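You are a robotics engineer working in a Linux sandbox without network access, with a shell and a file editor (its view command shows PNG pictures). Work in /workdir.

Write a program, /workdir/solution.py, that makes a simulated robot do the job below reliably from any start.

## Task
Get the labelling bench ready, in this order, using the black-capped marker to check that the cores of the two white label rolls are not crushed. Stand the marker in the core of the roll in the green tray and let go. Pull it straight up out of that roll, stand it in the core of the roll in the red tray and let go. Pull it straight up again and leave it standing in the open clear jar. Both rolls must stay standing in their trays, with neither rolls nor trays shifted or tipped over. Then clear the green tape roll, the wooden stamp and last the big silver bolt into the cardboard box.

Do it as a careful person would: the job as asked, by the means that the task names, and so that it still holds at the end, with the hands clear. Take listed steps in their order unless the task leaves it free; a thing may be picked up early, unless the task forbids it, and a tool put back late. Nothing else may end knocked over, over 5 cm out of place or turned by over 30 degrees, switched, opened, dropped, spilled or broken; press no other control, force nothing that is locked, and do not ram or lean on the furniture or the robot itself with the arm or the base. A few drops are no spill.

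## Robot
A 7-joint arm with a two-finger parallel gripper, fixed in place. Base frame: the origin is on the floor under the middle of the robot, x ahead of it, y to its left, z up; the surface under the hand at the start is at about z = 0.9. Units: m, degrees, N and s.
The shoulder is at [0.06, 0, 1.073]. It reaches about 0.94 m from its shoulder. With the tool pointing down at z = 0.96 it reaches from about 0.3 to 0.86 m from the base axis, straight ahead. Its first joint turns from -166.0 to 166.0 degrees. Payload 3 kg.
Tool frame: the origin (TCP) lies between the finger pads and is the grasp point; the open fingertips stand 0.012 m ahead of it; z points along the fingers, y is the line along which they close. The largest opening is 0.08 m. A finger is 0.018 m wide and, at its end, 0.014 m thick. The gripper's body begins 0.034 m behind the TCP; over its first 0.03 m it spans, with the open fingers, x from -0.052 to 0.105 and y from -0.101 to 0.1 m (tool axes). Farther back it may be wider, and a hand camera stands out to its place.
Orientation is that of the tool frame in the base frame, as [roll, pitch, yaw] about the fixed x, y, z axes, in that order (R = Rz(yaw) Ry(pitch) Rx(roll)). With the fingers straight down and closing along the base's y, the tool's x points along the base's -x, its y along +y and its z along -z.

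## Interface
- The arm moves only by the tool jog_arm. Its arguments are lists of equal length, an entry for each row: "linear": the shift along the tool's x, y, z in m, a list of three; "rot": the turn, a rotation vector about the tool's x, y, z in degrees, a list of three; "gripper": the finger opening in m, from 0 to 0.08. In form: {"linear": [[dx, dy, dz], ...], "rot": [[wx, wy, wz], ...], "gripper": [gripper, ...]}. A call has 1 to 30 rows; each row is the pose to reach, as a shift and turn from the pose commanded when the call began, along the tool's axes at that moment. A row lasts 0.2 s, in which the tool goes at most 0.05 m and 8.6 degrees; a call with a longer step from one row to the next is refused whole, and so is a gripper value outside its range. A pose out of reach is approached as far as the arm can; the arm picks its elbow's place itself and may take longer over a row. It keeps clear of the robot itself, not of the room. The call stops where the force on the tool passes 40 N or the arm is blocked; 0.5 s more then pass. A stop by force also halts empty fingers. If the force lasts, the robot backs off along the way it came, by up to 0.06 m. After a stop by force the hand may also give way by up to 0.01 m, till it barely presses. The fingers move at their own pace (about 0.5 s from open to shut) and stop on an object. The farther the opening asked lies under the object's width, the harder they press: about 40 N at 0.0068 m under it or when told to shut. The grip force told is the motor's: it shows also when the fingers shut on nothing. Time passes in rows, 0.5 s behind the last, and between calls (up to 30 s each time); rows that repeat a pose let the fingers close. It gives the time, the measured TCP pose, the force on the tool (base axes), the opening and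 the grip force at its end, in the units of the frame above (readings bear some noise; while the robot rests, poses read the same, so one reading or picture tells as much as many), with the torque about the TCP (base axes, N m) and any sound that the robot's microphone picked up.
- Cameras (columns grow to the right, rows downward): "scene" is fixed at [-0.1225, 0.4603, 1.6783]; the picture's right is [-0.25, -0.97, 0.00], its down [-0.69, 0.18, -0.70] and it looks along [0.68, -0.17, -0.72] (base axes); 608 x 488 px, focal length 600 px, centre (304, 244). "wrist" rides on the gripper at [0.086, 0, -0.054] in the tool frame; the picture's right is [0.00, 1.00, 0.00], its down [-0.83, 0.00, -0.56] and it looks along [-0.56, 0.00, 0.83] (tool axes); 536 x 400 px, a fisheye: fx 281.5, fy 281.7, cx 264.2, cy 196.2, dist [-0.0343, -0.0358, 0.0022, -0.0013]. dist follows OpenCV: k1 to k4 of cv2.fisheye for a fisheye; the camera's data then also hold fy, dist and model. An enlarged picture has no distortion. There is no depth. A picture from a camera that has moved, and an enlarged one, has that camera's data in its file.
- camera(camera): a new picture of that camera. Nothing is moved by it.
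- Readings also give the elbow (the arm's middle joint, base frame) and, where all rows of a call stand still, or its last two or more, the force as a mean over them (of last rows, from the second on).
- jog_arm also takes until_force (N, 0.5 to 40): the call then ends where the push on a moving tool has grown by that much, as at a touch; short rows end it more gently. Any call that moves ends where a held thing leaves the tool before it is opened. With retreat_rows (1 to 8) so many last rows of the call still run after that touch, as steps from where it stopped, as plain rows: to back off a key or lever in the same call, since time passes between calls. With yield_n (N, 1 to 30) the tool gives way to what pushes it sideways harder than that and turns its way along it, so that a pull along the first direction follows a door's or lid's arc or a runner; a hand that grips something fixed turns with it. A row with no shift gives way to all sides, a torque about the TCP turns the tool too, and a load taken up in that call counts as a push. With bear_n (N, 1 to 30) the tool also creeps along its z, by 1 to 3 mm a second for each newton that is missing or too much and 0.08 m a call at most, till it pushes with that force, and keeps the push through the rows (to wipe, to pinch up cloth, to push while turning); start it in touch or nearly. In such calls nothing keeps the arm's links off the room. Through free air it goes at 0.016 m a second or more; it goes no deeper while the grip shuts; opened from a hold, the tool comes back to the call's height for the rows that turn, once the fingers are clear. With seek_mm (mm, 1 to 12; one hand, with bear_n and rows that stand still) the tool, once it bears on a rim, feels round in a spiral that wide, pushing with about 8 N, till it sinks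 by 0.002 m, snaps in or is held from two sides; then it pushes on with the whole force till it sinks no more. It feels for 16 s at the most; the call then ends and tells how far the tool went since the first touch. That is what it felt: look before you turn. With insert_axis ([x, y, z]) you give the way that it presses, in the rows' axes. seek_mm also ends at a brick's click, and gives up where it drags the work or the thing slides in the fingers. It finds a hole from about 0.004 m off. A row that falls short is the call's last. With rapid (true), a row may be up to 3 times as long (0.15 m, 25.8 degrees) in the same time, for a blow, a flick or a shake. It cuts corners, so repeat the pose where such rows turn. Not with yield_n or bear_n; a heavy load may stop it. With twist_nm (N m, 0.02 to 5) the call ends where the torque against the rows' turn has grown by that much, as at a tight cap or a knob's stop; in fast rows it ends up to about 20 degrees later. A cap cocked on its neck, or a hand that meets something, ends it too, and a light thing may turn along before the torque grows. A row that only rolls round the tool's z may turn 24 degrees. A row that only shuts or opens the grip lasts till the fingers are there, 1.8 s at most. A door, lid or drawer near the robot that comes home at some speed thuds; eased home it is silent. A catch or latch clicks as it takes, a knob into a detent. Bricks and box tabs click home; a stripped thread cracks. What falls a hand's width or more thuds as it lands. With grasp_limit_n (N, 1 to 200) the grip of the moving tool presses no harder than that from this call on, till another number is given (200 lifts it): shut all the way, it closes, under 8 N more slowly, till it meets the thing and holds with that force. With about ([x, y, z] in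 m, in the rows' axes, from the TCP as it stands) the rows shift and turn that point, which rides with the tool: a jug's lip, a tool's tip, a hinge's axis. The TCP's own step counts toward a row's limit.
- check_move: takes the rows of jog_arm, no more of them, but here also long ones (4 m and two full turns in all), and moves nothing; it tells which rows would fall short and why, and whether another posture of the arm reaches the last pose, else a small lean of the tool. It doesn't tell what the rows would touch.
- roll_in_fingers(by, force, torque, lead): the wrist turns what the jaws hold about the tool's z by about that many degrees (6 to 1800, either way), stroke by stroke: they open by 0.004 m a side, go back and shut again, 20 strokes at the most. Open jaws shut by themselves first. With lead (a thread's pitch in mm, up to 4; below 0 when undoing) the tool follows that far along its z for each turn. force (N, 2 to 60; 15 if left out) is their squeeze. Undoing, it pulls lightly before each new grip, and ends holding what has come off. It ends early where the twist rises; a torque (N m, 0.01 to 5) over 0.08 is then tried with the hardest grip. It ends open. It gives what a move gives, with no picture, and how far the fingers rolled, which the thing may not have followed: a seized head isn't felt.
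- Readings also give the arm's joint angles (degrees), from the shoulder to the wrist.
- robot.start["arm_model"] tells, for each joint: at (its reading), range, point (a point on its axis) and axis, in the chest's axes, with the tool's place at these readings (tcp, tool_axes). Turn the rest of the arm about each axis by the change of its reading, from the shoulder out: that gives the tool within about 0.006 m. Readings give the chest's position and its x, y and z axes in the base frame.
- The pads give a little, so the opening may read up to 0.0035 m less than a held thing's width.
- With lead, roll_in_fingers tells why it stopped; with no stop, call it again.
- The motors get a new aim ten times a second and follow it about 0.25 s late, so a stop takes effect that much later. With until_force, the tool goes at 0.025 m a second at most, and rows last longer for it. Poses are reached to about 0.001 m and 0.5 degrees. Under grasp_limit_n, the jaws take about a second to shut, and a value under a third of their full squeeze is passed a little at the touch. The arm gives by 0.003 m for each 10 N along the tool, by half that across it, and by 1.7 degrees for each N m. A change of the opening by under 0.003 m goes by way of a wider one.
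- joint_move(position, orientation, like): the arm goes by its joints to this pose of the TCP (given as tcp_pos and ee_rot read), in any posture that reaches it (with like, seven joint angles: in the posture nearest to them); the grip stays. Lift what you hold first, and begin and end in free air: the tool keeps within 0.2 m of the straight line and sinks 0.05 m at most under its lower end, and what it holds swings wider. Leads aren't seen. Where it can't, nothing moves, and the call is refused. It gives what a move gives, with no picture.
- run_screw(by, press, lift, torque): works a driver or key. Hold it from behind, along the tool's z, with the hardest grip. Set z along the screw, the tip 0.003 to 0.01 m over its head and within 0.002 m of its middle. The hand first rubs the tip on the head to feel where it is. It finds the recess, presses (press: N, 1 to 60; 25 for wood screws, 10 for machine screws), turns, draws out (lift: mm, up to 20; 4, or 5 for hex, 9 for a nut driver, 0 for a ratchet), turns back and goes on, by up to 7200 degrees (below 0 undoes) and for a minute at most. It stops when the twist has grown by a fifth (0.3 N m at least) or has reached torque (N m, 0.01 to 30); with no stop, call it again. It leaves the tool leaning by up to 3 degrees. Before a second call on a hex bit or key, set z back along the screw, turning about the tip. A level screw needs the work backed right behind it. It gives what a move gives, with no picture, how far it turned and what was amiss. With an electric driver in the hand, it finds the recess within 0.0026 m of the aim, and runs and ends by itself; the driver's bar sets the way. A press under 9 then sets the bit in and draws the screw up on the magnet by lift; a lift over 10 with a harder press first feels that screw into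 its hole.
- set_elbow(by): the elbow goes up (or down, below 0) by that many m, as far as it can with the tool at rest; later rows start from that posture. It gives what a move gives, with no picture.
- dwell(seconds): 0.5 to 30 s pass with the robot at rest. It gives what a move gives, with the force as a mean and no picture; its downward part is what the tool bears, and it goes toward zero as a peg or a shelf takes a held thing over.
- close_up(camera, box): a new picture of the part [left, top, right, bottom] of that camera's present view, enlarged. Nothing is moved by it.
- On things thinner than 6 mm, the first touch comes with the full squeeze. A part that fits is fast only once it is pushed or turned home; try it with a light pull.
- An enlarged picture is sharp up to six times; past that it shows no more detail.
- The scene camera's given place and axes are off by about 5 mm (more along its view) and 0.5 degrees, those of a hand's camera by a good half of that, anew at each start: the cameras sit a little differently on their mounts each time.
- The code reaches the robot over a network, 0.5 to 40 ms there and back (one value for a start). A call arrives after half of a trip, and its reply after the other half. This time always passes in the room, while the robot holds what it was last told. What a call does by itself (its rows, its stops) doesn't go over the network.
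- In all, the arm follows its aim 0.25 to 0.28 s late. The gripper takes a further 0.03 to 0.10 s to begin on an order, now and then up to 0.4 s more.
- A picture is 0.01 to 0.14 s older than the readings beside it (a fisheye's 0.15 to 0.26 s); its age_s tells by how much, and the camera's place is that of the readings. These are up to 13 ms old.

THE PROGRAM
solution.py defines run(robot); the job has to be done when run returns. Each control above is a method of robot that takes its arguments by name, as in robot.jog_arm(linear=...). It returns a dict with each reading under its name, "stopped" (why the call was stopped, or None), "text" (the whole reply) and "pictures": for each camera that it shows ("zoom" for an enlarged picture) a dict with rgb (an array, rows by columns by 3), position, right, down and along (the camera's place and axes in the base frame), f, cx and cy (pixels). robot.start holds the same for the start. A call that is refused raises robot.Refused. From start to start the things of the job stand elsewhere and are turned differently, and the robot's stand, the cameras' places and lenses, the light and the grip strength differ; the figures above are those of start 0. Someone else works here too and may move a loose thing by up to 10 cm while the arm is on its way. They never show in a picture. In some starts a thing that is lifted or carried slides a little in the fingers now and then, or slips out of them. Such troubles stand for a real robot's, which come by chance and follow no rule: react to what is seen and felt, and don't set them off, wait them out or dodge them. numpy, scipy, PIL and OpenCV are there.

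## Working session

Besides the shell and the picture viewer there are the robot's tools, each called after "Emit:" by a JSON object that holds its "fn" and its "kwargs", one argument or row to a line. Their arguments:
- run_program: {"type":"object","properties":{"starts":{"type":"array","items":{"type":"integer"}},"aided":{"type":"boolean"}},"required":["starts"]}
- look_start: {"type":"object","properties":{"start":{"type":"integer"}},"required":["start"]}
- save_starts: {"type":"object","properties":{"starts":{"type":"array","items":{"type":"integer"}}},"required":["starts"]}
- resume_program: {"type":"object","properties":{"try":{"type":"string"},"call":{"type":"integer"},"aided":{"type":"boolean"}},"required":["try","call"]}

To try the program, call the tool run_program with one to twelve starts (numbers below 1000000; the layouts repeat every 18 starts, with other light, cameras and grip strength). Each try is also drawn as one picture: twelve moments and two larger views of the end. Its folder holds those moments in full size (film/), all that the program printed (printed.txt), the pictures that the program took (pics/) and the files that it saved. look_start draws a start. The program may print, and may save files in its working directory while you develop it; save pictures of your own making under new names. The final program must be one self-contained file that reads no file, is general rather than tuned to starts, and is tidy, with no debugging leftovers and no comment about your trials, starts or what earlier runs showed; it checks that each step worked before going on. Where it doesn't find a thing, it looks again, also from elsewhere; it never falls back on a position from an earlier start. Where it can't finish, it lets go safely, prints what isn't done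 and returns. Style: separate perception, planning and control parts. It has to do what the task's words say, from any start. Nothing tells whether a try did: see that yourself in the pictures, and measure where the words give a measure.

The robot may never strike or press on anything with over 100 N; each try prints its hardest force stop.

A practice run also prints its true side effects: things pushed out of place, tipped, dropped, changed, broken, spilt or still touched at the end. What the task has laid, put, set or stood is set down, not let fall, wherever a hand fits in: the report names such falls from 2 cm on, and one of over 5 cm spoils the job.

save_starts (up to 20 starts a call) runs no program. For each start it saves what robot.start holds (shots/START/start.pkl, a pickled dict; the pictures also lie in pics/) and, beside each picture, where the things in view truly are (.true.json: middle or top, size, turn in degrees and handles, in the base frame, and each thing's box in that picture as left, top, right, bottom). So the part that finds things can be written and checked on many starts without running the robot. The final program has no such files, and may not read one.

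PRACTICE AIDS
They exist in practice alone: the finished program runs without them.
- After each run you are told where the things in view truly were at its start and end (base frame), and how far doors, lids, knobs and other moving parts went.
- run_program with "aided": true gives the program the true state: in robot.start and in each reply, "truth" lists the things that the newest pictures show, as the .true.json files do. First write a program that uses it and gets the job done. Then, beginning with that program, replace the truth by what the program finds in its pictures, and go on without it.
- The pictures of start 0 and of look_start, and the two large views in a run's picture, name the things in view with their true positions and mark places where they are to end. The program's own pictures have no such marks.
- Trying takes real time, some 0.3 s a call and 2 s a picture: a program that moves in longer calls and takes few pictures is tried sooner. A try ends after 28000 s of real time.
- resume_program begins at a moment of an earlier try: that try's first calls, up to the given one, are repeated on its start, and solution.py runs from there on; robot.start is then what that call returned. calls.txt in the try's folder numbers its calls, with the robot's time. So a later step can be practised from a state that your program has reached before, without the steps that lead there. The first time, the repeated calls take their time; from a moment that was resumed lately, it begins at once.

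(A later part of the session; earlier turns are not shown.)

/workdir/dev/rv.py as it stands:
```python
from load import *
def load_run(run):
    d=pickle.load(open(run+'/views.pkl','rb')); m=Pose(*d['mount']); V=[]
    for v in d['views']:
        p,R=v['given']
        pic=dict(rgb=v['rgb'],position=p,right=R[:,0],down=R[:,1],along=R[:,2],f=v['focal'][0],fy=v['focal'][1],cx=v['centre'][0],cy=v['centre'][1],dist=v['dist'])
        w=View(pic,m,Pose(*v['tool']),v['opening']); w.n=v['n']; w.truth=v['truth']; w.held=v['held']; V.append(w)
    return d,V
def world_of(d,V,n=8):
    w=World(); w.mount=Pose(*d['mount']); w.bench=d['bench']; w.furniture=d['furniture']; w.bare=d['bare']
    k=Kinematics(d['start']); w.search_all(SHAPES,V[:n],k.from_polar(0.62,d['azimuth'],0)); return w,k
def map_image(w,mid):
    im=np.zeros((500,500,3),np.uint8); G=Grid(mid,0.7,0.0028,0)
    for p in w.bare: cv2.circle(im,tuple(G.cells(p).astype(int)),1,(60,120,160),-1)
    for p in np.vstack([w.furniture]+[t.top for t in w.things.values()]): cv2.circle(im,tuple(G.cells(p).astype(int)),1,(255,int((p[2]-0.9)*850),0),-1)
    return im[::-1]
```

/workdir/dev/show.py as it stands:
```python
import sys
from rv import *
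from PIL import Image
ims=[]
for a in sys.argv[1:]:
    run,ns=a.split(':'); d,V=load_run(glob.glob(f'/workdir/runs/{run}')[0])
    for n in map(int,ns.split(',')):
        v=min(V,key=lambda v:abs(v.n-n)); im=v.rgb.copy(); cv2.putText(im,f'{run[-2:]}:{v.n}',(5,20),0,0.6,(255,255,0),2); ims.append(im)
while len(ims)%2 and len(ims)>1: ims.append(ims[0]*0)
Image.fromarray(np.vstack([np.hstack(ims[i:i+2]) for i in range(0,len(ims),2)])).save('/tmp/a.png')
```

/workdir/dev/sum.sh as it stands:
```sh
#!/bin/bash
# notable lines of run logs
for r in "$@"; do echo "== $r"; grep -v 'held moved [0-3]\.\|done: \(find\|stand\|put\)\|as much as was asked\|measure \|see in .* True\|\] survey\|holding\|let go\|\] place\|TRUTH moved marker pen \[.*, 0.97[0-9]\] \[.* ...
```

```bash
cd /workdir; W=190 dev/sum.sh runs/017_* | grep -v "changed [0-9]\{4\}\|TRUTH moved insulating tape .*0.91[03]*\] \|^real\|elbow"; grep -c elbow runs/017_*/log.txt | tr '\n' ' '; sed -n '/put the tape in/,$p' runs/017_start57/log.txt | head -40 | cut -c1-170; tail -14 runs/017_start66/log.txt | cut -c1-170
```

```text
== runs/017_start36
[38 113s] CHECK 30 would fall short: row 29, 30 (row 29: the arm would meet the robot's body; short by 0.0 m and 8.0 degrees; another posture of the arm reaches the last
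[39 113s] CHECK 30 would fall short: row 27, 28, 29, 30 (row 27: the arm would meet the robot's body; short by 0.0 m and 11.0 degrees; another posture of the arm reaches
[40 113s] CHECK 30 would fall short: row 27, 28, 29, 30 (row 27: the arm would meet the robot's body; short by 0.0 m and 11.0 degrees; another posture of the arm reaches
[41 113s] CHECK 30 would fall short: row 27, 28, 29, 30 (row 27: the arm would meet the robot's body; short by 0.0 m and 11.0 degrees; another posture of the arm reaches
[42 113s] CHECK 30 would fall short: row 27, 28, 29, 30 (row 27: the arm would meet the robot's body; short by 0.0 m and 11.0 degrees; another posture of the arm reaches
[43 113s] CHECK 30 would fall short: row 29, 30 (row 29: the arm would meet the robot's body; short by 0.0 m and 3.0 degrees; another posture of the arm reaches the last
[44 113s] CHECK 30 would fall short: row 27, 28, 29, 30 (row 27: the arm would meet the robot's body; short by 0.0 m and 10.0 degrees; another posture of the arm reaches
[45 113s] CHECK 30 would fall short: row 27, 28, 29, 30 (row 27: the arm would meet the robot's body; short by 0.0 m and 10.0 degrees; another posture of the arm reaches
[46 113s] CHECK 30 would fall short: row 27, 28, 29, 30 (row 27: the arm would meet the robot's body; short by 0.0 m and 10.0 degrees; another posture of the arm reaches
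[47 113s] CHECK 30 would fall short: row 27, 28, 29, 30 (row 27: the arm would meet the robot's body; short by 0.0 m and 10.0 degrees; another posture of the arm reaches
[66 144s] CHECK 30 would fall short: row 21, 22, 23, 24, 25, 26, 27, 28, 29, 30 (row 21: joint 2, 7 at its end (1 is at the shoulder); short by 0.002 m and 97.0 degrees;
[67 144s] CHECK 30 would fall short: row 19, 20, 21, 22, 23, 24, 25, 26, 27, 28, 29, 30 (row 19: joint 2, 7 at its end (1 is at the shoulder); short by 0.001 m and 100.0
[68 144s] CHECK 30 would fall short: row 19, 20, 21, 22, 23, 24, 25, 26, 27, 28, 29, 30 (row 19: joint 2, 7 at its end (1 is at the shoulder); short by 0.001 m and 100.0
[69 144s] CHECK 30 would fall short: row 19, 20, 21, 22, 23, 24, 25, 26, 27, 28, 29, 30 (row 19: joint 2, 7 at its end (1 is at the shoulder); short by 0.001 m and 100.0
[70 144s] CHECK 30 would fall short: row 19, 20, 21, 22, 23, 24, 25, 26, 27, 28, 29, 30 (row 19: joint 2, 7 at its end (1 is at the shoulder); short by 0.001 m and 100.0
[71 144s] CHECK 30 would fall short: row 21, 22, 23, 24, 25, 26, 27, 28, 29, 30 (row 21: joint 2, 7 at its end (1 is at the shoulder); short by 0.002 m and 96.0 degrees;
[72 144s] CHECK 30 would fall short: row 19, 20, 21, 22, 23, 24, 25, 26, 27, 28, 29, 30 (row 19: joint 2, 7 at its end (1 is at the shoulder); short by 0.001 m and 98.0 
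[73 144s] CHECK 30 would fall short: row 19, 20, 21, 22, 23, 24, 25, 26, 27, 28, 29, 30 (row 19: joint 2, 7 at its end (1 is at the shoulder); short by 0.001 m and 98.0 
[74 144s] CHECK 30 would fall short: row 19, 20, 21, 22, 23, 24, 25, 26, 27, 28, 29, 30 (row 19: joint 2, 7 at its end (1 is at the shoulder); short by 0.001 m and 98.0 
[75 144s] CHECK 30 would fall short: row 19, 20, 21, 22, 23, 24, 25, 26, 27, 28, 29, 30 (row 19: joint 2, 7 at its end (1 is at the shoulder); short by 0.001 m and 98.0 
[76 144s] CHECK 30 would fall short: row 23, 24, 25, 26, 27, 28, 29, 30 (row 23: joint 2, 7 at its end (1 is at the shoulder); short by 0.001 m and 101.0 degrees; anothe
[77 144s] CHECK 30 would fall short: row 21, 22, 23, 24, 25, 26, 27, 28, 29, 30 (row 21: joint 2, 7 at its end (1 is at the shoulder); short by 0.003 m and 95.0 degrees;
[78 144s] CHECK 30 would fall short: row 21, 22, 23, 24, 25, 26, 27, 28, 29, 30 (row 21: joint 2, 7 at its end (1 is at the shoulder); short by 0.002 m and 95.0 degrees;
[79 144s] CHECK 30 would fall short: row 21, 22, 23, 24, 25, 26, 27, 28, 29, 30 (row 21: joint 2, 7 at its end (1 is at the shoulder); short by 0.003 m and 95.0 degrees;
[80 144s] CHECK 30 would fall short: row 21, 22, 23, 24, 25, 26, 27, 28, 29, 30 (row 21: joint 2, 7 at its end (1 is at the shoulder); short by 0.002 m and 95.0 degrees;
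[235 348s] CHECK 30 would fall short: row 26, 27, 28, 29, 30 (row 26: joint 7 at its end (1 is at the shoulder); short by 0.001 m and 89.0 degrees; another posture of the
[236 348s] CHECK 30 would fall short: row 23, 24, 25, 26, 27, 28, 29, 30 (row 23: joint 2, 7 at its end (1 is at the shoulder); short by 0.003 m and 85.0 degrees; another
[237 348s] CHECK 30 would fall short: row 23, 24, 25, 26, 27, 28, 29, 30 (row 23: joint 2, 7 at its end (1 is at the shoulder); short by 0.006 m and 80.0 degrees; another
[238 348s] CHECK 30 would fall short: row 23, 24, 25, 26, 27, 28, 29, 30 (row 23: joint 2, 7 at its end (1 is at the shoulder); short by 0.003 m and 85.0 degrees; another
[239 348s] CHECK 30 would fall short: row 23, 24, 25, 26, 27, 28, 29, 30 (row 23: joint 2, 7 at its end (1 is at the shoulder); short by 0.006 m and 81.0 degrees; another
[263 388s] CHECK 30 would fall short: row 28, 29, 30 (row 28: joint 7 at its end (1 is at the shoulder); short by 0.001 m and 39.0 degrees; another posture of the arm rea
[264 388s] CHECK 30 would fall short: row 25, 26, 27, 28, 29, 30 (row 25: joint 7 at its end (1 is at the shoulder); short by 0.001 m and 33.0 degrees; another posture of
[265 388s] CHECK 30 would fall short: row 25, 26, 27, 28, 29, 30 (row 25: joint 7 at its end (1 is at the shoulder); short by 0.002 m and 27.0 degrees; another posture of
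[266 388s] CHECK 30 would fall short: row 25, 26, 27, 28, 29, 30 (row 25: joint 7 at its end (1 is at the shoulder); short by 0.001 m and 33.0 degrees; another posture of
[267 388s] CHECK 30 would fall short: row 25, 26, 27, 28, 29, 30 (row 25: joint 7 at its end (1 is at the shoulder); short by 0.002 m and 27.0 degrees; another posture of
[333 485s] changed 972
== runs/017_start46
[59 138s] CHECK 30 would fall short: row 30 (row 30: joint 2, 7 at its end (1 is at the shoulder); short by 0.004 m and 49.0 degrees; another posture of the arm reaches 
[60 138s] CHECK 30 would fall short: row 30 (row 30: joint 7 at its end (1 is at the shoulder); short by 0.002 m and 50.0 degrees; another posture of the arm reaches the
[61 138s] CHECK 30 would fall short: row 30 (row 30: joint 2, 7 at its end (1 is at the shoulder); short by 0.004 m and 49.0 degrees; another posture of the arm reaches 
[62 138s] CHECK 30 would fall short: row 30 (row 30: joint 7 at its end (1 is at the shoulder); short by 0.0 m and 50.0 degrees; another posture of the arm reaches the l
[63 138s] CHECK 30 would fall short: row 30 (row 30: joint 2, 7 at its end (1 is at the shoulder); short by 0.003 m and 49.0 degrees; another posture of the arm reaches 
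[64 138s] CHECK 30 would fall short: row 25, 26, 27, 28, 29, 30 (row 25: joint 2, 7 at its end (1 is at the shoulder); short by 0.002 m and 50.0 degrees; another posture
[65 138s] CHECK 30 would fall short: row 23, 24, 25, 26, 27, 28, 29, 30 (row 23: joint 2, 7 at its end (1 is at the shoulder); short by 0.002 m and 43.0 degrees; another
[66 138s] CHECK 30 would fall short: row 23, 24, 25, 26, 27, 28, 29, 30 (row 23: joint 2, 7 at its end (1 is at the shoulder); short by 0.001 m and 43.0 degrees; another
[67 138s] CHECK 30 would fall short: row 23, 24, 25, 26, 27, 28, 29, 30 (row 23: joint 2, 7 at its end (1 is at the shoulder); short by 0.002 m and 44.0 degrees; another
[68 138s] CHECK 30 would fall short: row 23, 24, 25, 26, 27, 28, 29, 30 (row 23: joint 2, 7 at its end (1 is at the shoulder); short by 0.001 m and 43.0 degrees; another
[72 150s] TRUTH moved marker pen [0.406, 0.378, 0.912] [0.406, 0.378, 0.909] -122.0 0
[75 154s] CHECK 30 would fall short: row 28, 29, 30 (row 28: joint 2, 7 at its end (1 is at the shoulder); short by 0.002 m and 110.0 degrees; another posture of the arm
[76 154s] CHECK 30 would fall short: row 26, 27, 28, 29, 30 (row 26: joint 2, 7 at its end (1 is at the shoulder); short by 0.003 m and 105.0 degrees; another posture of
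[77 154s] CHECK 30 would fall short: row 26, 27, 28, 29, 30 (row 26: joint 2, 7 at its end (1 is at the shoulder); short by 0.007 m and 103.0 degrees; another posture of
[78 154s] CHECK 30 would fall short: row 26, 27, 28, 29, 30 (row 26: joint 2, 7 at its end (1 is at the shoulder); short by 0.003 m and 105.0 degrees; another posture of
[79 154s] CHECK 30 would fall short: row 26, 27, 28, 29, 30 (row 26: joint 2, 7 at its end (1 is at the shoulder); short by 0.007 m and 103.0 degrees; another posture of
[80 154s] CHECK 30 would fall short: row 24, 25, 26, 27, 28, 29, 30 (row 24: joint 2, 7 at its end (1 is at the shoulder); short by 0.001 m and 110.0 degrees; another po
[81 154s] CHECK 30 would fall short: row 22, 23, 24, 25, 26, 27, 28, 29, 30 (row 22: joint 2, 7 at its end (1 is at the shoulder); short by 0.003 m and 104.0 degrees; an
[82 154s] CHECK 30 would fall short: row 22, 23, 24, 25, 26, 27, 28, 29, 30 (row 22: joint 2, 7 at its end (1 is at the shoulder); short by 0.002 m and 102.0 degrees; an
[83 154s] CHECK 30 would fall short: row 22, 23, 24, 25, 26, 27, 28, 29, 30 (row 22: joint 2, 7 at its end (1 is at the shoulder); short by 0.003 m and 104.0 degrees; an
[84 154s] CHECK 30 would fall short: row 22, 23, 24, 25, 26, 27, 28, 29, 30 (row 22: joint 2, 7 at its end (1 is at the shoulder); short by 0.002 m and 102.0 degrees; an
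[107 193s] CHECK 30 would fall short: row 28, 29, 30 (row 28: joint 2, 7 at its end (1 is at the shoulder); short by 0.005 m and 128.0 degrees; another posture of the arm
[108 193s] CHECK 30 would fall short: row 25, 26, 27, 28, 29, 30 (row 25: joint 2, 7 at its end (1 is at the shoulder); short by 0.005 m and 130.0 degrees; another postur
[109 193s] CHECK 30 would fall short: row 25, 26, 27, 28, 29, 30 (row 25: joint 2, 7 at its end (1 is at the shoulder); short by 0.007 m and 128.0 degrees; another postur
[110 193s] CHECK 30 would fall short: row 25, 26, 27, 28, 29, 30 (row 25: joint 2, 7 at its end (1 is at the shoulder); short by 0.005 m and 130.0 degrees; another postur
[111 193s] CHECK 30 would fall short: row 25, 26, 27, 28, 29, 30 (row 25: joint 2, 7 at its end (1 is at the shoulder); short by 0.007 m and 128.0 degrees; another postur
[112 193s] CHECK 30 would fall short: row 24, 25, 26, 27, 28, 29, 30 (row 24: joint 2, 7 at its end (1 is at the shoulder); short by 0.003 m and 128.0 degrees; another po
[113 193s] CHECK 30 would fall short: row 22, 23, 24, 25, 26, 27, 28, 29, 30 (row 22: joint 2, 7 at its end (1 is at the shoulder); short by 0.006 m and 121.0 degrees; an
[114 193s] CHECK 30 would fall short: row 22, 23, 24, 25, 26, 27, 28, 29, 30 (row 22: joint 2, 7 at its end (1 is at the shoulder); short by 0.007 m and 118.0 degrees; an
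[115 193s] CHECK 30 would fall short: row 22, 23, 24, 25, 26, 27, 28, 29, 30 (row 22: joint 2, 7 at its end (1 is at the shoulder); short by 0.006 m and 121.0 degrees; an
[116 193s] CHECK 30 would fall short: row 22, 23, 24, 25, 26, 27, 28, 29, 30 (row 22: joint 2, 7 at its end (1 is at the shoulder); short by 0.007 m and 118.0 degrees; an
[228 347s] CHECK 30 would fall short: row 27, 28, 29, 30 (row 27: joint 7 at its end (1 is at the shoulder); short by 0.001 m and 43.0 degrees; another posture of the arm
[229 347s] CHECK 30 would fall short: row 25, 26, 27, 28, 29, 30 (row 25: joint 7 at its end (1 is at the shoulder); short by 0.001 m and 35.0 degrees; another posture of
[230 347s] CHECK 30 would fall short: row 25, 26, 27, 28, 29, 30 (row 25: joint 7 at its end (1 is at the shoulder); short by 0.001 m and 29.0 degrees; another posture of
[231 347s] CHECK 30 would fall short: row 25, 26, 27, 28, 29, 30 (row 25: joint 7 at its end (1 is at the shoulder); short by 0.001 m and 35.0 degrees; another posture of
[232 347s] CHECK 30 would fall short: row 25, 26, 27, 28, 29, 30 (row 25: joint 7 at its end (1 is at the shoulder); short by 0.001 m and 29.0 degrees; another posture of
[261 394s] CHECK 30 would fall short: row 29, 30 (row 29: joint 7 at its end (1 is at the shoulder); short by 0.001 m and 74.0 degrees; another posture of the arm reaches
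[262 394s] CHECK 30 would fall short: row 28, 29, 30 (row 28: joint 7 at its end (1 is at the shoulder); short by 0.003 m and 74.0 degrees; another posture of the arm rea
[263 394s] CHECK 30 would fall short: row 28, 29, 30 (row 28: joint 7 at its end (1 is at the shoulder); short by 0.005 m and 73.0 degrees; another posture of the arm rea
[264 394s] CHECK 30 would fall short: row 28, 29, 30 (row 28: joint 7 at its end (1 is at the shoulder); short by 0.003 m and 74.0 degrees; another posture of the arm rea
[265 394s] CHECK 30 would fall short: row 28, 29, 30 (row 28: joint 7 at its end (1 is at the shoulder); short by 0.005 m and 73.0 degrees; another posture of the arm rea
[351 542s] changed 827
== runs/017_start50
[52 128s] TRUTH moved marker pen [0.409, 0.313, 0.909] [0.411, 0.314, 0.909] -76.0 0
[227 367s] CHECK 30 would fall short: row 28 (row 28: the arm is stretched; short by 0.009 m and 297.0 degrees; another posture of the arm reaches the last pose)
[228 367s] CHECK 30 would fall short: row 25 (row 25: the arm is stretched; short by 0.009 m and 261.0 degrees; another posture of the arm reaches the last pose)
[229 367s] CHECK 30 would fall short: row 25, 26, 27, 28, 29, 30 (row 25: joint 7 at its end (1 is at the shoulder); short by 0.003 m and 28.0 degrees; another posture of
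[230 367s] CHECK 30 would fall short: row 25 (row 25: the arm is stretched; short by 0.009 m and 261.0 degrees; another posture of the arm reaches the last pose)
[231 367s] CHECK 30 would fall short: row 25, 26, 27, 28, 29, 30 (row 25: joint 7 at its end (1 is at the shoulder); short by 0.003 m and 28.0 degrees; another posture of
[232 367s] CHECK 30 would fall short: row 28 (row 28: the arm is stretched; short by 0.008 m and 288.0 degrees; another posture of the arm reaches the last pose)
[233 367s] CHECK 30 would fall short: row 25 (row 25: the arm is stretched; short by 0.009 m and 251.0 degrees; another posture of the arm reaches the last pose)
[234 367s] CHECK 30 would fall short: row 25, 26, 27, 28, 29, 30 (row 25: joint 7 at its end (1 is at the shoulder); short by 0.003 m and 27.0 degrees; another posture of
[235 367s] CHECK 30 would fall short: row 25 (row 25: the arm is stretched; short by 0.009 m and 251.0 degrees; another posture of the arm reaches the last pose)
[236 367s] CHECK 30 would fall short: row 25, 26, 27, 28, 29, 30 (row 25: joint 7 at its end (1 is at the shoulder); short by 0.003 m and 27.0 degrees; another posture of
[246 394s] SETBACK the stamp met something on its way into the box
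[298 470s] CHECK 30 would fall short: row 29, 30 (row 29: joint 7 at its end (1 is at the shoulder); short by 0.001 m and 88.0 degrees; another posture of the arm reaches
[299 470s] CHECK 30 would fall short: row 27, 28, 29, 30 (row 27: joint 7 at its end (1 is at the shoulder); short by 0.002 m and 89.0 degrees; another posture of the arm
< truncated lines 97-297 >
...0.0 degrees; anoth
[275 464s] CHECK 30 would fall short: row 20, 21, 22, 23, 24, 25, 26, 27, 28, 29, 30 (row 20: joint 7 at its end (1 is at the shoulder); short by 0.001 m and 114.0 degree
[276 464s] CHECK 30 would fall short: row 20, 21, 22, 23, 24, 25, 26, 27, 28, 29, 30 (row 20: joint 7 at its end (1 is at the shoulder); short by 0.002 m and 103.0 degree
[277 464s] CHECK 30 would fall short: row 20, 21, 22, 23, 24, 25, 26, 27, 28, 29, 30 (row 20: joint 7 at its end (1 is at the shoulder); short by 0.001 m and 114.0 degree
[278 464s] CHECK 30 would fall short: row 20, 21, 22, 23, 24, 25, 26, 27, 28, 29, 30 (row 20: joint 7 at its end (1 is at the shoulder); short by 0.002 m and 103.0 degree
[279 464s] CHECK 30 would fall short: row 24, 25, 26, 27, 28, 29, 30 (row 24: joint 7 at its end (1 is at the shoulder); short by 0.001 m and 131.0 degrees; another postu
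[280 464s] CHECK 30 would fall short: row 22, 23, 24, 25, 26, 27, 28, 29, 30 (row 22: joint 7 at its end (1 is at the shoulder); short by 0.002 m and 120.0 degrees; anoth
[281 464s] CHECK 30 would fall short: row 22, 23, 24, 25, 26, 27, 28, 29, 30 (row 22: joint 7 at its end (1 is at the shoulder); short by 0.004 m and 109.0 degrees; anoth
[282 464s] CHECK 30 would fall short: row 22, 23, 24, 25, 26, 27, 28, 29, 30 (row 22: joint 7 at its end (1 is at the shoulder); short by 0.002 m and 120.0 degrees; anoth
[283 464s] CHECK 30 would fall short: row 22, 23, 24, 25, 26, 27, 28, 29, 30 (row 22: joint 7 at its end (1 is at the shoulder); short by 0.004 m and 109.0 degrees; anoth
[284 464s] CHECK 30 would fall short: row 24, 25, 26, 27, 28, 29, 30 (row 24: joint 7 at its end (1 is at the shoulder); short by 0.001 m and 130.0 degrees; another postu
[285 464s] CHECK 30 would fall short: row 22, 23, 24, 25, 26, 27, 28, 29, 30 (row 22: joint 7 at its end (1 is at the shoulder); short by 0.004 m and 116.0 degrees; anoth
[286 464s] CHECK 30 would fall short: row 22, 23, 24, 25, 26, 27, 28, 29, 30 (row 22: joint 7 at its end (1 is at the shoulder); short by 0.003 m and 112.0 degrees; anoth
[287 464s] CHECK 30 would fall short: row 22, 23, 24, 25, 26, 27, 28, 29, 30 (row 22: joint 7 at its end (1 is at the shoulder); short by 0.004 m and 116.0 degrees; anoth
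[288 464s] CHECK 30 would fall short: row 22, 23, 24, 25, 26, 27, 28, 29, 30 (row 22: joint 7 at its end (1 is at the shoulder); short by 0.003 m and 112.0 degrees; anoth
[289 464s] CHECK 30 would fall short: row 19, 20, 21, 22, 23, 24, 25, 26, 27, 28, 29, 30 (row 19: joint 7 at its end (1 is at the shoulder); short by 0.002 m and 129.0 de
[290 464s] CHECK 30 would fall short: row 18, 19, 20, 21, 22, 23, 24, 25, 26, 27, 28, 29, 30 (row 18: joint 7 at its end (1 is at the shoulder); short by 0.001 m and 120.
[291 464s] CHECK 30 would fall short: row 18, 19, 20, 21, 22, 23, 24, 25, 26, 27, 28, 29, 30 (row 18: joint 2, 7 at its end (1 is at the shoulder); short by 0.001 m and 1
[292 464s] CHECK 30 would fall short: row 18, 19, 20, 21, 22, 23, 24, 25, 26, 27, 28, 29, 30 (row 18: joint 7 at its end (1 is at the shoulder); short by 0.001 m and 120.
[293 464s] CHECK 30 would fall short: row 18, 19, 20, 21, 22, 23, 24, 25, 26, 27, 28, 29, 30 (row 18: joint 2, 7 at its end (1 is at the shoulder); short by 0.001 m and 1
[294 464s] CHECK 30 would fall short: row 22, 23, 24, 25, 26, 27, 28, 29, 30 (row 22: joint 7 at its end (1 is at the shoulder); short by 0.002 m and 122.0 degrees; anoth
[295 464s] CHECK 30 would fall short: row 20, 21, 22, 23, 24, 25, 26, 27, 28, 29, 30 (row 20: joint 7 at its end (1 is at the shoulder); short by 0.001 m and 115.0 degree
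[296 464s] CHECK 30 would fall short: row 20, 21, 22, 23, 24, 25, 26, 27, 28, 29, 30 (row 20: joint 2, 7 at its end (1 is at the shoulder); short by 0.003 m and 103.0 deg
[297 464s] CHECK 30 would fall short: row 20, 21, 22, 23, 24, 25, 26, 27, 28, 29, 30 (row 20: joint 7 at its end (1 is at the shoulder); short by 0.001 m and 115.0 degree
[298 464s] CHECK 30 would fall short: row 20, 21, 22, 23, 24, 25, 26, 27, 28, 29, 30 (row 20: joint 2, 7 at its end (1 is at the shoulder); short by 0.003 m and 103.0 deg
[299 464s] CHECK 30 would fall short: row 27, 28, 29, 30 (row 27: joint 7 at its end (1 is at the shoulder); short by 0.001 m and 133.0 degrees; another posture of the ar
[300 464s] CHECK 30 would fall short: row 25, 26, 27, 28, 29, 30 (row 25: joint 7 at its end (1 is at the shoulder); short by 0.003 m and 127.0 degrees; another posture o
[301 464s] CHECK 30 would fall short: row 25, 26, 27, 28, 29, 30 (row 25: joint 7 at its end (1 is at the shoulder); short by 0.006 m and 120.0 degrees; another posture o
[302 464s] CHECK 30 would fall short: row 25, 26, 27, 28, 29, 30 (row 25: joint 7 at its end (1 is at the shoulder); short by 0.003 m and 127.0 degrees; another posture o
[303 464s] CHECK 30 would fall short: row 25, 26, 27, 28, 29, 30 (row 25: joint 7 at its end (1 is at the shoulder); short by 0.006 m and 120.0 degrees; another posture o
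[304 464s] CHECK 30 would fall short: row 21, 22, 23, 24, 25, 26, 27, 28, 29, 30 (row 21: joint 7 at its end (1 is at the shoulder); short by 0.001 m and 133.0 degrees; a
[305 464s] CHECK 30 would fall short: row 20, 21, 22, 23, 24, 25, 26, 27, 28, 29, 30 (row 20: joint 7 at its end (1 is at the shoulder); short by 0.001 m and 115.0 degree
[306 464s] CHECK 30 would fall short: row 20, 21, 22, 23, 24, 25, 26, 27, 28, 29, 30 (row 20: joint 2, 7 at its end (1 is at the shoulder); short by 0.004 m and 104.0 deg
[307 464s] CHECK 30 would fall short: row 20, 21, 22, 23, 24, 25, 26, 27, 28, 29, 30 (row 20: joint 7 at its end (1 is at the shoulder); short by 0.001 m and 115.0 degree
[308 464s] CHECK 30 would fall short: row 20, 21, 22, 23, 24, 25, 26, 27, 28, 29, 30 (row 20: joint 2, 7 at its end (1 is at the shoulder); short by 0.004 m and 104.0 deg
[309 464s] CHECK 30 would fall short: row 24, 25, 26, 27, 28, 29, 30 (row 24: the arm is stretched; short by 0.003 m and 262.0 degrees; another posture of the arm reaches
[310 464s] CHECK 30 would fall short: row 22, 23, 24, 25, 26, 27, 28, 29, 30 (row 22: joint 7 at its end (1 is at the shoulder); short by 0.002 m and 121.0 degrees; anoth
[311 464s] CHECK 30 would fall short: row 22, 23, 24, 25, 26, 27, 28, 29, 30 (row 22: joint 7 at its end (1 is at the shoulder); short by 0.005 m and 110.0 degrees; anoth
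[312 464s] CHECK 30 would fall short: row 22, 23, 24, 25, 26, 27, 28, 29, 30 (row 22: joint 7 at its end (1 is at the shoulder); short by 0.002 m and 121.0 degrees; anoth
[313 464s] CHECK 30 would fall short: row 22, 23, 24, 25, 26, 27, 28, 29, 30 (row 22: joint 7 at its end (1 is at the shoulder); short by 0.005 m and 110.0 degrees; anoth
[314 464s] CHECK 30 would fall short: row 24, 25, 26, 27, 28, 29, 30 (row 24: joint 7 at its end (1 is at the shoulder); short by 0.002 m and 134.0 degrees; another postu
[315 464s] CHECK 30 would fall short: row 22, 23, 24, 25, 26, 27, 28, 29, 30 (row 22: joint 7 at its end (1 is at the shoulder); short by 0.003 m and 119.0 degrees; anoth
[316 464s] CHECK 30 would fall short: row 22, 23, 24, 25, 26, 27, 28, 29, 30 (row 22: joint 7 at its end (1 is at the shoulder); short by 0.003 m and 112.0 degrees; anoth
[317 464s] CHECK 30 would fall short: row 22, 23, 24, 25, 26, 27, 28, 29, 30 (row 22: joint 7 at its end (1 is at the shoulder); short by 0.003 m and 119.0 degrees; anoth
[318 464s] CHECK 30 would fall short: row 22, 23, 24, 25, 26, 27, 28, 29, 30 (row 22: joint 7 at its end (1 is at the shoulder); short by 0.003 m and 112.0 degrees; anoth
[319 464s] CHECK 30 would fall short: row 19, 20, 21, 22, 23, 24, 25, 26, 27, 28, 29, 30 (row 19: joint 7 at its end (1 is at the shoulder); short by 0.002 m and 131.0 de
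[320 464s] CHECK 30 would fall short: row 18, 19, 20, 21, 22, 23, 24, 25, 26, 27, 28, 29, 30 (row 18: joint 7 at its end (1 is at the shoulder); short by 0.002 m and 120.
[321 464s] CHECK 30 would fall short: row 18, 19, 20, 21, 22, 23, 24, 25, 26, 27, 28, 29, 30 (row 18: joint 7 at its end (1 is at the shoulder); short by 0.002 m and 107.
[322 464s] CHECK 30 would fall short: row 18, 19, 20, 21, 22, 23, 24, 25, 26, 27, 28, 29, 30 (row 18: joint 7 at its end (1 is at the shoulder); short by 0.002 m and 120.
[323 464s] CHECK 30 would fall short: row 18, 19, 20, 21, 22, 23, 24, 25, 26, 27, 28, 29, 30 (row 18: joint 7 at its end (1 is at the shoulder); short by 0.002 m and 107.
[323 464s] SETBACK there is no free way to a viewpoint
[332 516s] NEARBY False bolt:NONE  0
== runs/017_start66
[223 371s] SETBACK the stamp met something on its way into the box
[225 375s] CHECK 30 would fall short: row 29, 30 (row 29: joint 7 at its end (1 is at the shoulder); short by 0.0 m and 111.0 degrees; another posture of the arm reaches 
[226 375s] CHECK 30 would fall short: row 29, 30 (row 29: joint 7 at its end (1 is at the shoulder); short by 0.003 m and 110.0 degrees; another posture of the arm reache
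[227 375s] CHECK 30 would fall short: row 29, 30 (row 29: joint 7 at its end (1 is at the shoulder); short by 0.006 m and 109.0 degrees; another posture of the arm reache
[228 375s] CHECK 30 would fall short: row 29, 30 (row 29: joint 7 at its end (1 is at the shoulder); short by 0.003 m and 110.0 degrees; another posture of the arm reache
[229 375s] CHECK 30 would fall short: row 29, 30 (row 29: joint 7 at its end (1 is at the shoulder); short by 0.006 m and 109.0 degrees; another posture of the arm reache
runs/017_start36/log.txt:0 runs/017_start46/log.txt:2 runs/017_start50/log.txt:0 runs/017_start56/log.txt:0 runs/017_start57/log.txt:0 runs/017_start58/log.txt:0 runs/017_start60/log.txt:2 runs/017_start61/log.txt:0 runs/017_start65/log.txt:2 runs/017_start66/log.txt:0 [222 352s] done: put the tape in the box
[228 362s] measure stamp:-1.4,0.4,1.0 m0.88
[232 376s] measure stamp:-1.4,0.3,1.0 m0.89
[243 388s] holding stamp p[0.6925 0.5309 0.9595] yaw-151 lean-19 q[ 50  50 -14  66   9  46   8] w0.0301
[249 398s] measure box:-1.4,-0.2,1.3 m0.84
[249 398s] place stamp 0.0048 26.4
[254 407s] STOP jog_arm stopped in row 23: the force on the tool changed by as much as was asked; t [0.8346, 0.218, 0.9825] [0.4, 0.0, 0.8]
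[254 407s] SETBACK the stamp met something on its way into the box
[259 415s] measure box:-1.2,0.0,1.3 m0.83
[259 415s] place stamp 0.0051 26.5
[264 424s] STOP jog_arm stopped in row 23: the force on the tool changed by as much as was asked; t [0.8279, 0.22, 0.9827] [0.1, -0.1, 0.8]
[264 424s] SETBACK the stamp met something on its way into the box
[270 439s] measure box:-0.8,2.1,1.3 m0.84
[270 439s] place stamp 0.0052 26.7
[272 446s] STOP jog_arm stopped in row 23: the force on the tool changed by as much as was asked; t [0.8498, 0.2322, 0.9839] [-0.8, 0.3, 1.2]
[272 446s] let go stamp p[0.8498 0.2322 0.9839] yaw150 lean-19 q[ 34  56 -29  55  10  60  46] w0.0298 [-0.8, 0.3, 1.2] low z 0.9255
[276 449s] CHECK 30 would fall short: row 24, 25, 26, 27, 28, 29, 30 (row 24: joint 7 at its end (1 is at the shoulder); short by 0.001 m and 71.0 degrees; another postur
[277 449s] CHECK 30 would fall short: row 24, 25, 26, 27, 28, 29, 30 (row 24: joint 2, 7 at its end (1 is at the shoulder); short by 0.004 m and 65.0 degrees; another pos
[278 449s] CHECK 30 would fall short: row 21, 22, 23, 24, 25, 26, 27, 28, 29, 30 (row 21: joint 7 at its end (1 is at the shoulder); short by 0.001 m and 73.0 degrees; an
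[279 449s] CHECK 30 would fall short: row 21, 22, 23, 24, 25, 26, 27, 28, 29, 30 (row 21: joint 2, 7 at its end (1 is at the shoulder); short by 0.003 m and 62.0 degrees;
[280 449s] CHECK 30 would fall short: row 24, 25, 26, 27, 28, 29, 30 (row 24: joint 7 at its end (1 is at the shoulder); short by 0.001 m and 72.0 degrees; another postur
[281 449s] CHECK 30 would fall short: row 24, 25, 26, 27, 28, 29, 30 (row 24: joint 7 at its end (1 is at the shoulder); short by 0.002 m and 66.0 degrees; another postur
[282 449s] CHECK 30 would fall short: row 24, 25, 26, 27, 28, 29, 30 (row 24: joint 7 at its end (1 is at the shoulder); short by 0.002 m and 77.0 degrees; another postur
[283 449s] CHECK 30 would fall short: row 24, 25, 26, 27, 28, 29, 30 (row 24: joint 7 at its end (1 is at the shoulder); short by 0.003 m and 69.0 degrees; another postur
[284 449s] CHECK 30 would fall short: row 21, 22, 23, 24, 25, 26, 27, 28, 29, 30 (row 21: joint 7 at its end (1 is at the shoulder); short by 0.002 m and 75.0 degrees; an
[285 449s] CHECK 30 would fall short: row 21, 22, 23, 24, 25, 26, 27, 28, 29, 30 (row 21: joint 7 at its end (1 is at the shoulder); short by 0.002 m and 62.0 degrees; an
[286 449s] CHECK 30 would fall short: row 21, 22, 23, 24, 25, 26, 27, 28, 29, 30 (row 21: joint 7 at its end (1 is at the shoulder); short by 0.001 m and 77.0 degrees; an
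[287 449s] CHECK 30 would fall short: row 21, 22, 23, 24, 25, 26, 27, 28, 29, 30 (row 21: joint 2, 7 at its end (1 is at the shoulder); short by 0.003 m and 64.0 degrees;
[288 449s] CHECK 30 would fall short: row 24, 25, 26, 27, 28, 29, 30 (row 24: joint 7 at its end (1 is at the shoulder); short by 0.002 m and 74.0 degrees; another postur
[289 449s] CHECK 30 would fall short: row 24, 25, 26, 27, 28, 29, 30 (row 24: joint 7 at its end (1 is at the shoulder); short by 0.003 m and 68.0 degrees; another postur
[290 449s] CHECK 30 would fall short: row 21, 22, 23, 24, 25, 26, 27, 28, 29, 30 (row 21: joint 7 at its end (1 is at the shoulder); short by 0.001 m and 77.0 degrees; an
[291 449s] CHECK 30 would fall short: row 21, 22, 23, 24, 25, 26, 27, 28, 29, 30 (row 21: joint 7 at its end (1 is at the shoulder); short by 0.003 m and 63.0 degrees; an
[291 449s] SETBACK there is no free way to a viewpoint
[300 482s] NEARBY True stamp:12.4,5.3,-37.6 m0.57 [ 0.74 -0.6  -0.31] 0
[305 490s] FIND AGAIN stamp
[313 499s] NEARBY True stamp:13.4,4.7,-37.6 m0.53 [ 0.73 -0.61 -0.31] 0
[313 499s] measure stamp:13.4,4.7,-37.6 m0.53
[313 499s] SETBACK there is no free way to take hold of the stamp
[318 508s] FIND AGAIN stamp
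[326 517s] NEARBY True stamp:13.6,5.1,-37.6 m0.56 [ 0.74 -0.6  -0.31] 0
[246 402s] changed 1524
[246 402s] done: put the stamp in the box
[252 412s] measure bolt:0.8,-0.6,-2.2 m0.80
[256 421s] measure bolt:-3.7,1.0,-2.2 m0.61
[262 429s] STOP jog_arm stopped in row 8: the force on the tool changed by as much as was asked; th [0.4591, 0.0675, 0.9122] [0.0, 0.9, 0.3]
[265 433s] holding bolt p[0.4594 0.0674 0.9135] yaw-30 lean0 q[  14   -8   -4  155   -1   33 -139] w0.0085
[270 438s] measure box:-1.0,-0.2,0.8 m0.86
[270 438s] place bolt 0.0393 11.8
[276 448s] let go bolt p[0.695  0.131  0.9582] yaw0 lean-0 q[  13   24   -2  103    1   54 -169] w0.0085 [-0.3, -0.8, -0.5] low z 0.9434
[277 448s] TRUTH moved bolt [0.7, 0.132, 0.954] [0.7, 0.106, 0.909] -154.0 172
[283 455s] measure box:0.5,0.7,0.8 m0.86
[283 455s] changed 1088
[283 455s] done: put the bolt in the box
real 679s cpu 96s
```

```bash
cd /workdir; sed -i "s/as much as was asked\\\\|/as much as was asked\\\\|CHECK\\\\|/" dev/sum.sh; grep -n "TRUTH moved cardb\|place \|let go \(tape\|stamp\)\|TRUTH moved ins" runs/017_start66/log.txt runs/017_start57/log.txt runs/017_start50/log.txt| cut -c15-170; W=130 dev/sum.sh runs/017_start5[068] runs/017_start6* | grep -v "changed [0-9]\{4\}\|TRUTH moved insulating tape .*0.91[03]*\] \|^real\|elbow"; cd dev; python3 show.py 017_start66:283,246
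```

```text
66/log.txt:35:[175 290s] TRUTH moved insulating tape [0.529, 0.107, 0.909] [0.531, 0.109, 0.91] -58.0 0
66/log.txt:38:[182 302s] place tape 0.0382 12.7
66/log.txt:39:[185 309s] let go tape p[0.7067 0.1549 0.9581] yaw-60 lean-0 q[   1   27   14   98   -8   55 -102] w0.0144 [0.4, 0.8, 0.5] low z 0.9423
66/log.txt:40:[186 309s] TRUTH moved insulating tape [0.687, 0.143, 0.949] [0.696, 0.149, 0.913] 62.0 0
66/log.txt:41:[186 309s] TRUTH moved cardboard box [0.712, 0.151, 0.944] [0.707, 0.148, 0.944] -159.0 0
66/log.txt:49:[218 362s] place stamp 0 0.6
66/log.txt:58:[233 382s] place stamp 0.0077 3.8
66/log.txt:59:[239 393s] let go stamp p[0.7462 0.1572 0.9766] yaw-1 lean-10 q[  -5   42   26   72  -14   79 -159] w0.0298 [0.4, -0.4, -0.2] low z 0.911
66/log.txt:69:[270 438s] place bolt 0.0393 11.8
57/log.txt:46:[212 334s] place tape 0.0401 15.1
57/log.txt:47:[215 341s] let go tape p[0.817  0.221  0.9617] yaw-105 lean-10 q[ 20  50  -9  60  17  66 -67] w0.0143 [0.5, -0.1, -1.1] low z 0.9433
57/log.txt:48:[216 341s] TRUTH moved insulating tape [0.839, 0.216, 0.952] [0.839, 0.217, 0.913] 93.0 0
57/log.txt:56:[249 398s] place stamp 0.0048 26.4
57/log.txt:60:[259 415s] place stamp 0.0051 26.5
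57/log.txt:64:[270 439s] place stamp 0.0052 26.7
57/log.txt:66:[272 446s] let go stamp p[0.8498 0.2322 0.9839] yaw150 lean-19 q[ 34  56 -29  55  10  60  46] w0.0298 [-0.8, 0.3, 1.2] low z 0.9255
50/log.txt:36:[185 298s] TRUTH moved insulating tape [0.581, 0.313, 0.909] [0.58, 0.314, 0.91] -66.0 0
50/log.txt:39:[191 308s] place tape 0.041 13.2
50/log.txt:40:[197 318s] let go tape p[0.8528 0.1708 0.9632] yaw179 lean-10 q[ 21  53 -14  57  10  61   9] w0.0149 [0.5, 0.4, -1.2] low z 0.9459
50/log.txt:41:[198 318s] TRUTH moved insulating tape [0.853, 0.148, 0.953] [0.853, 0.148, 0.913] -126.0 0
50/log.txt:59:[241 385s] place stamp 0.0065 27.1
50/log.txt:63:[251 402s] place stamp 0.0105 10.0
50/log.txt:64:[257 413s] let go stamp p[0.8688 0.1945 0.9767] yaw30 lean19 q[   2   52   17   61   -9   50 -194] w0.0303 [-0.2, -1.0, -1.1] low z 0.915
50/log.txt:74:[288 458s] place bolt 0.0433 13.1
== runs/017_start50
[52 128s] TRUTH moved marker pen [0.409, 0.313, 0.909] [0.411, 0.314, 0.909] -76.0 0
[246 394s] SETBACK the stamp met something on its way into the box
[347 470s] SETBACK there is no free way to a viewpoint
[348 503s] SETBACK there is no free way to a viewpoint
[357 535s] NEARBY False bolt:NONE  0
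== runs/017_start56
[83 171s] TRUTH moved marker pen [0.44, 0.377, 0.909] [0.44, 0.375, 0.909] 166.0 0
== runs/017_start58
[264 420s] STOP jog_arm stopped in row 14: the held thing left the tool; the commanded pose is now  [0.3438, 0.3789, 0.9993] [1.1,
[264 420s] SETBACK a move fell short (stopped in row 14: the held thing left the tool; the commanded pose is now the measured one)
[274 437s] NEARBY True bolt:0.9,1.6,-1.5 m0.83 [-0.5   0.86  0.  ] 0
== runs/017_start60
[188 307s] SETBACK the tape is no longer under the fingers
[194 316s] TRACKED 85mm tape:0.7,0.0,1.7 m0.76
[279 444s] TRUTH moved rubber stamp [0.888, 0.169, 0.972] [0.888, 0.169, 0.943] 113.0 0
[306 487s] TRUTH moved bolt [0.681, 0.214, 0.909] [0.682, 0.216, 0.909] -139.0 0
== runs/017_start61
[65 152s] held moved 4.0 [79.5  1.1 78.2] [-0.778  0.005 -0.628] marker:-1.9,0.9,0.7 m0.96 88
[98 195s] held moved 17.8 [ 33.8   1.3 126.4] [-0.255  0.004 -0.967] marker:-2.0,0.7,2.4 m0.96 89
== runs/017_start65
[83 168s] SETBACK there is no free way to a viewpoint
[323 464s] SETBACK there is no free way to a viewpoint
[332 516s] NEARBY False bolt:NONE  0
== runs/017_start66
[223 371s] SETBACK the stamp met something on its way into the box
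```

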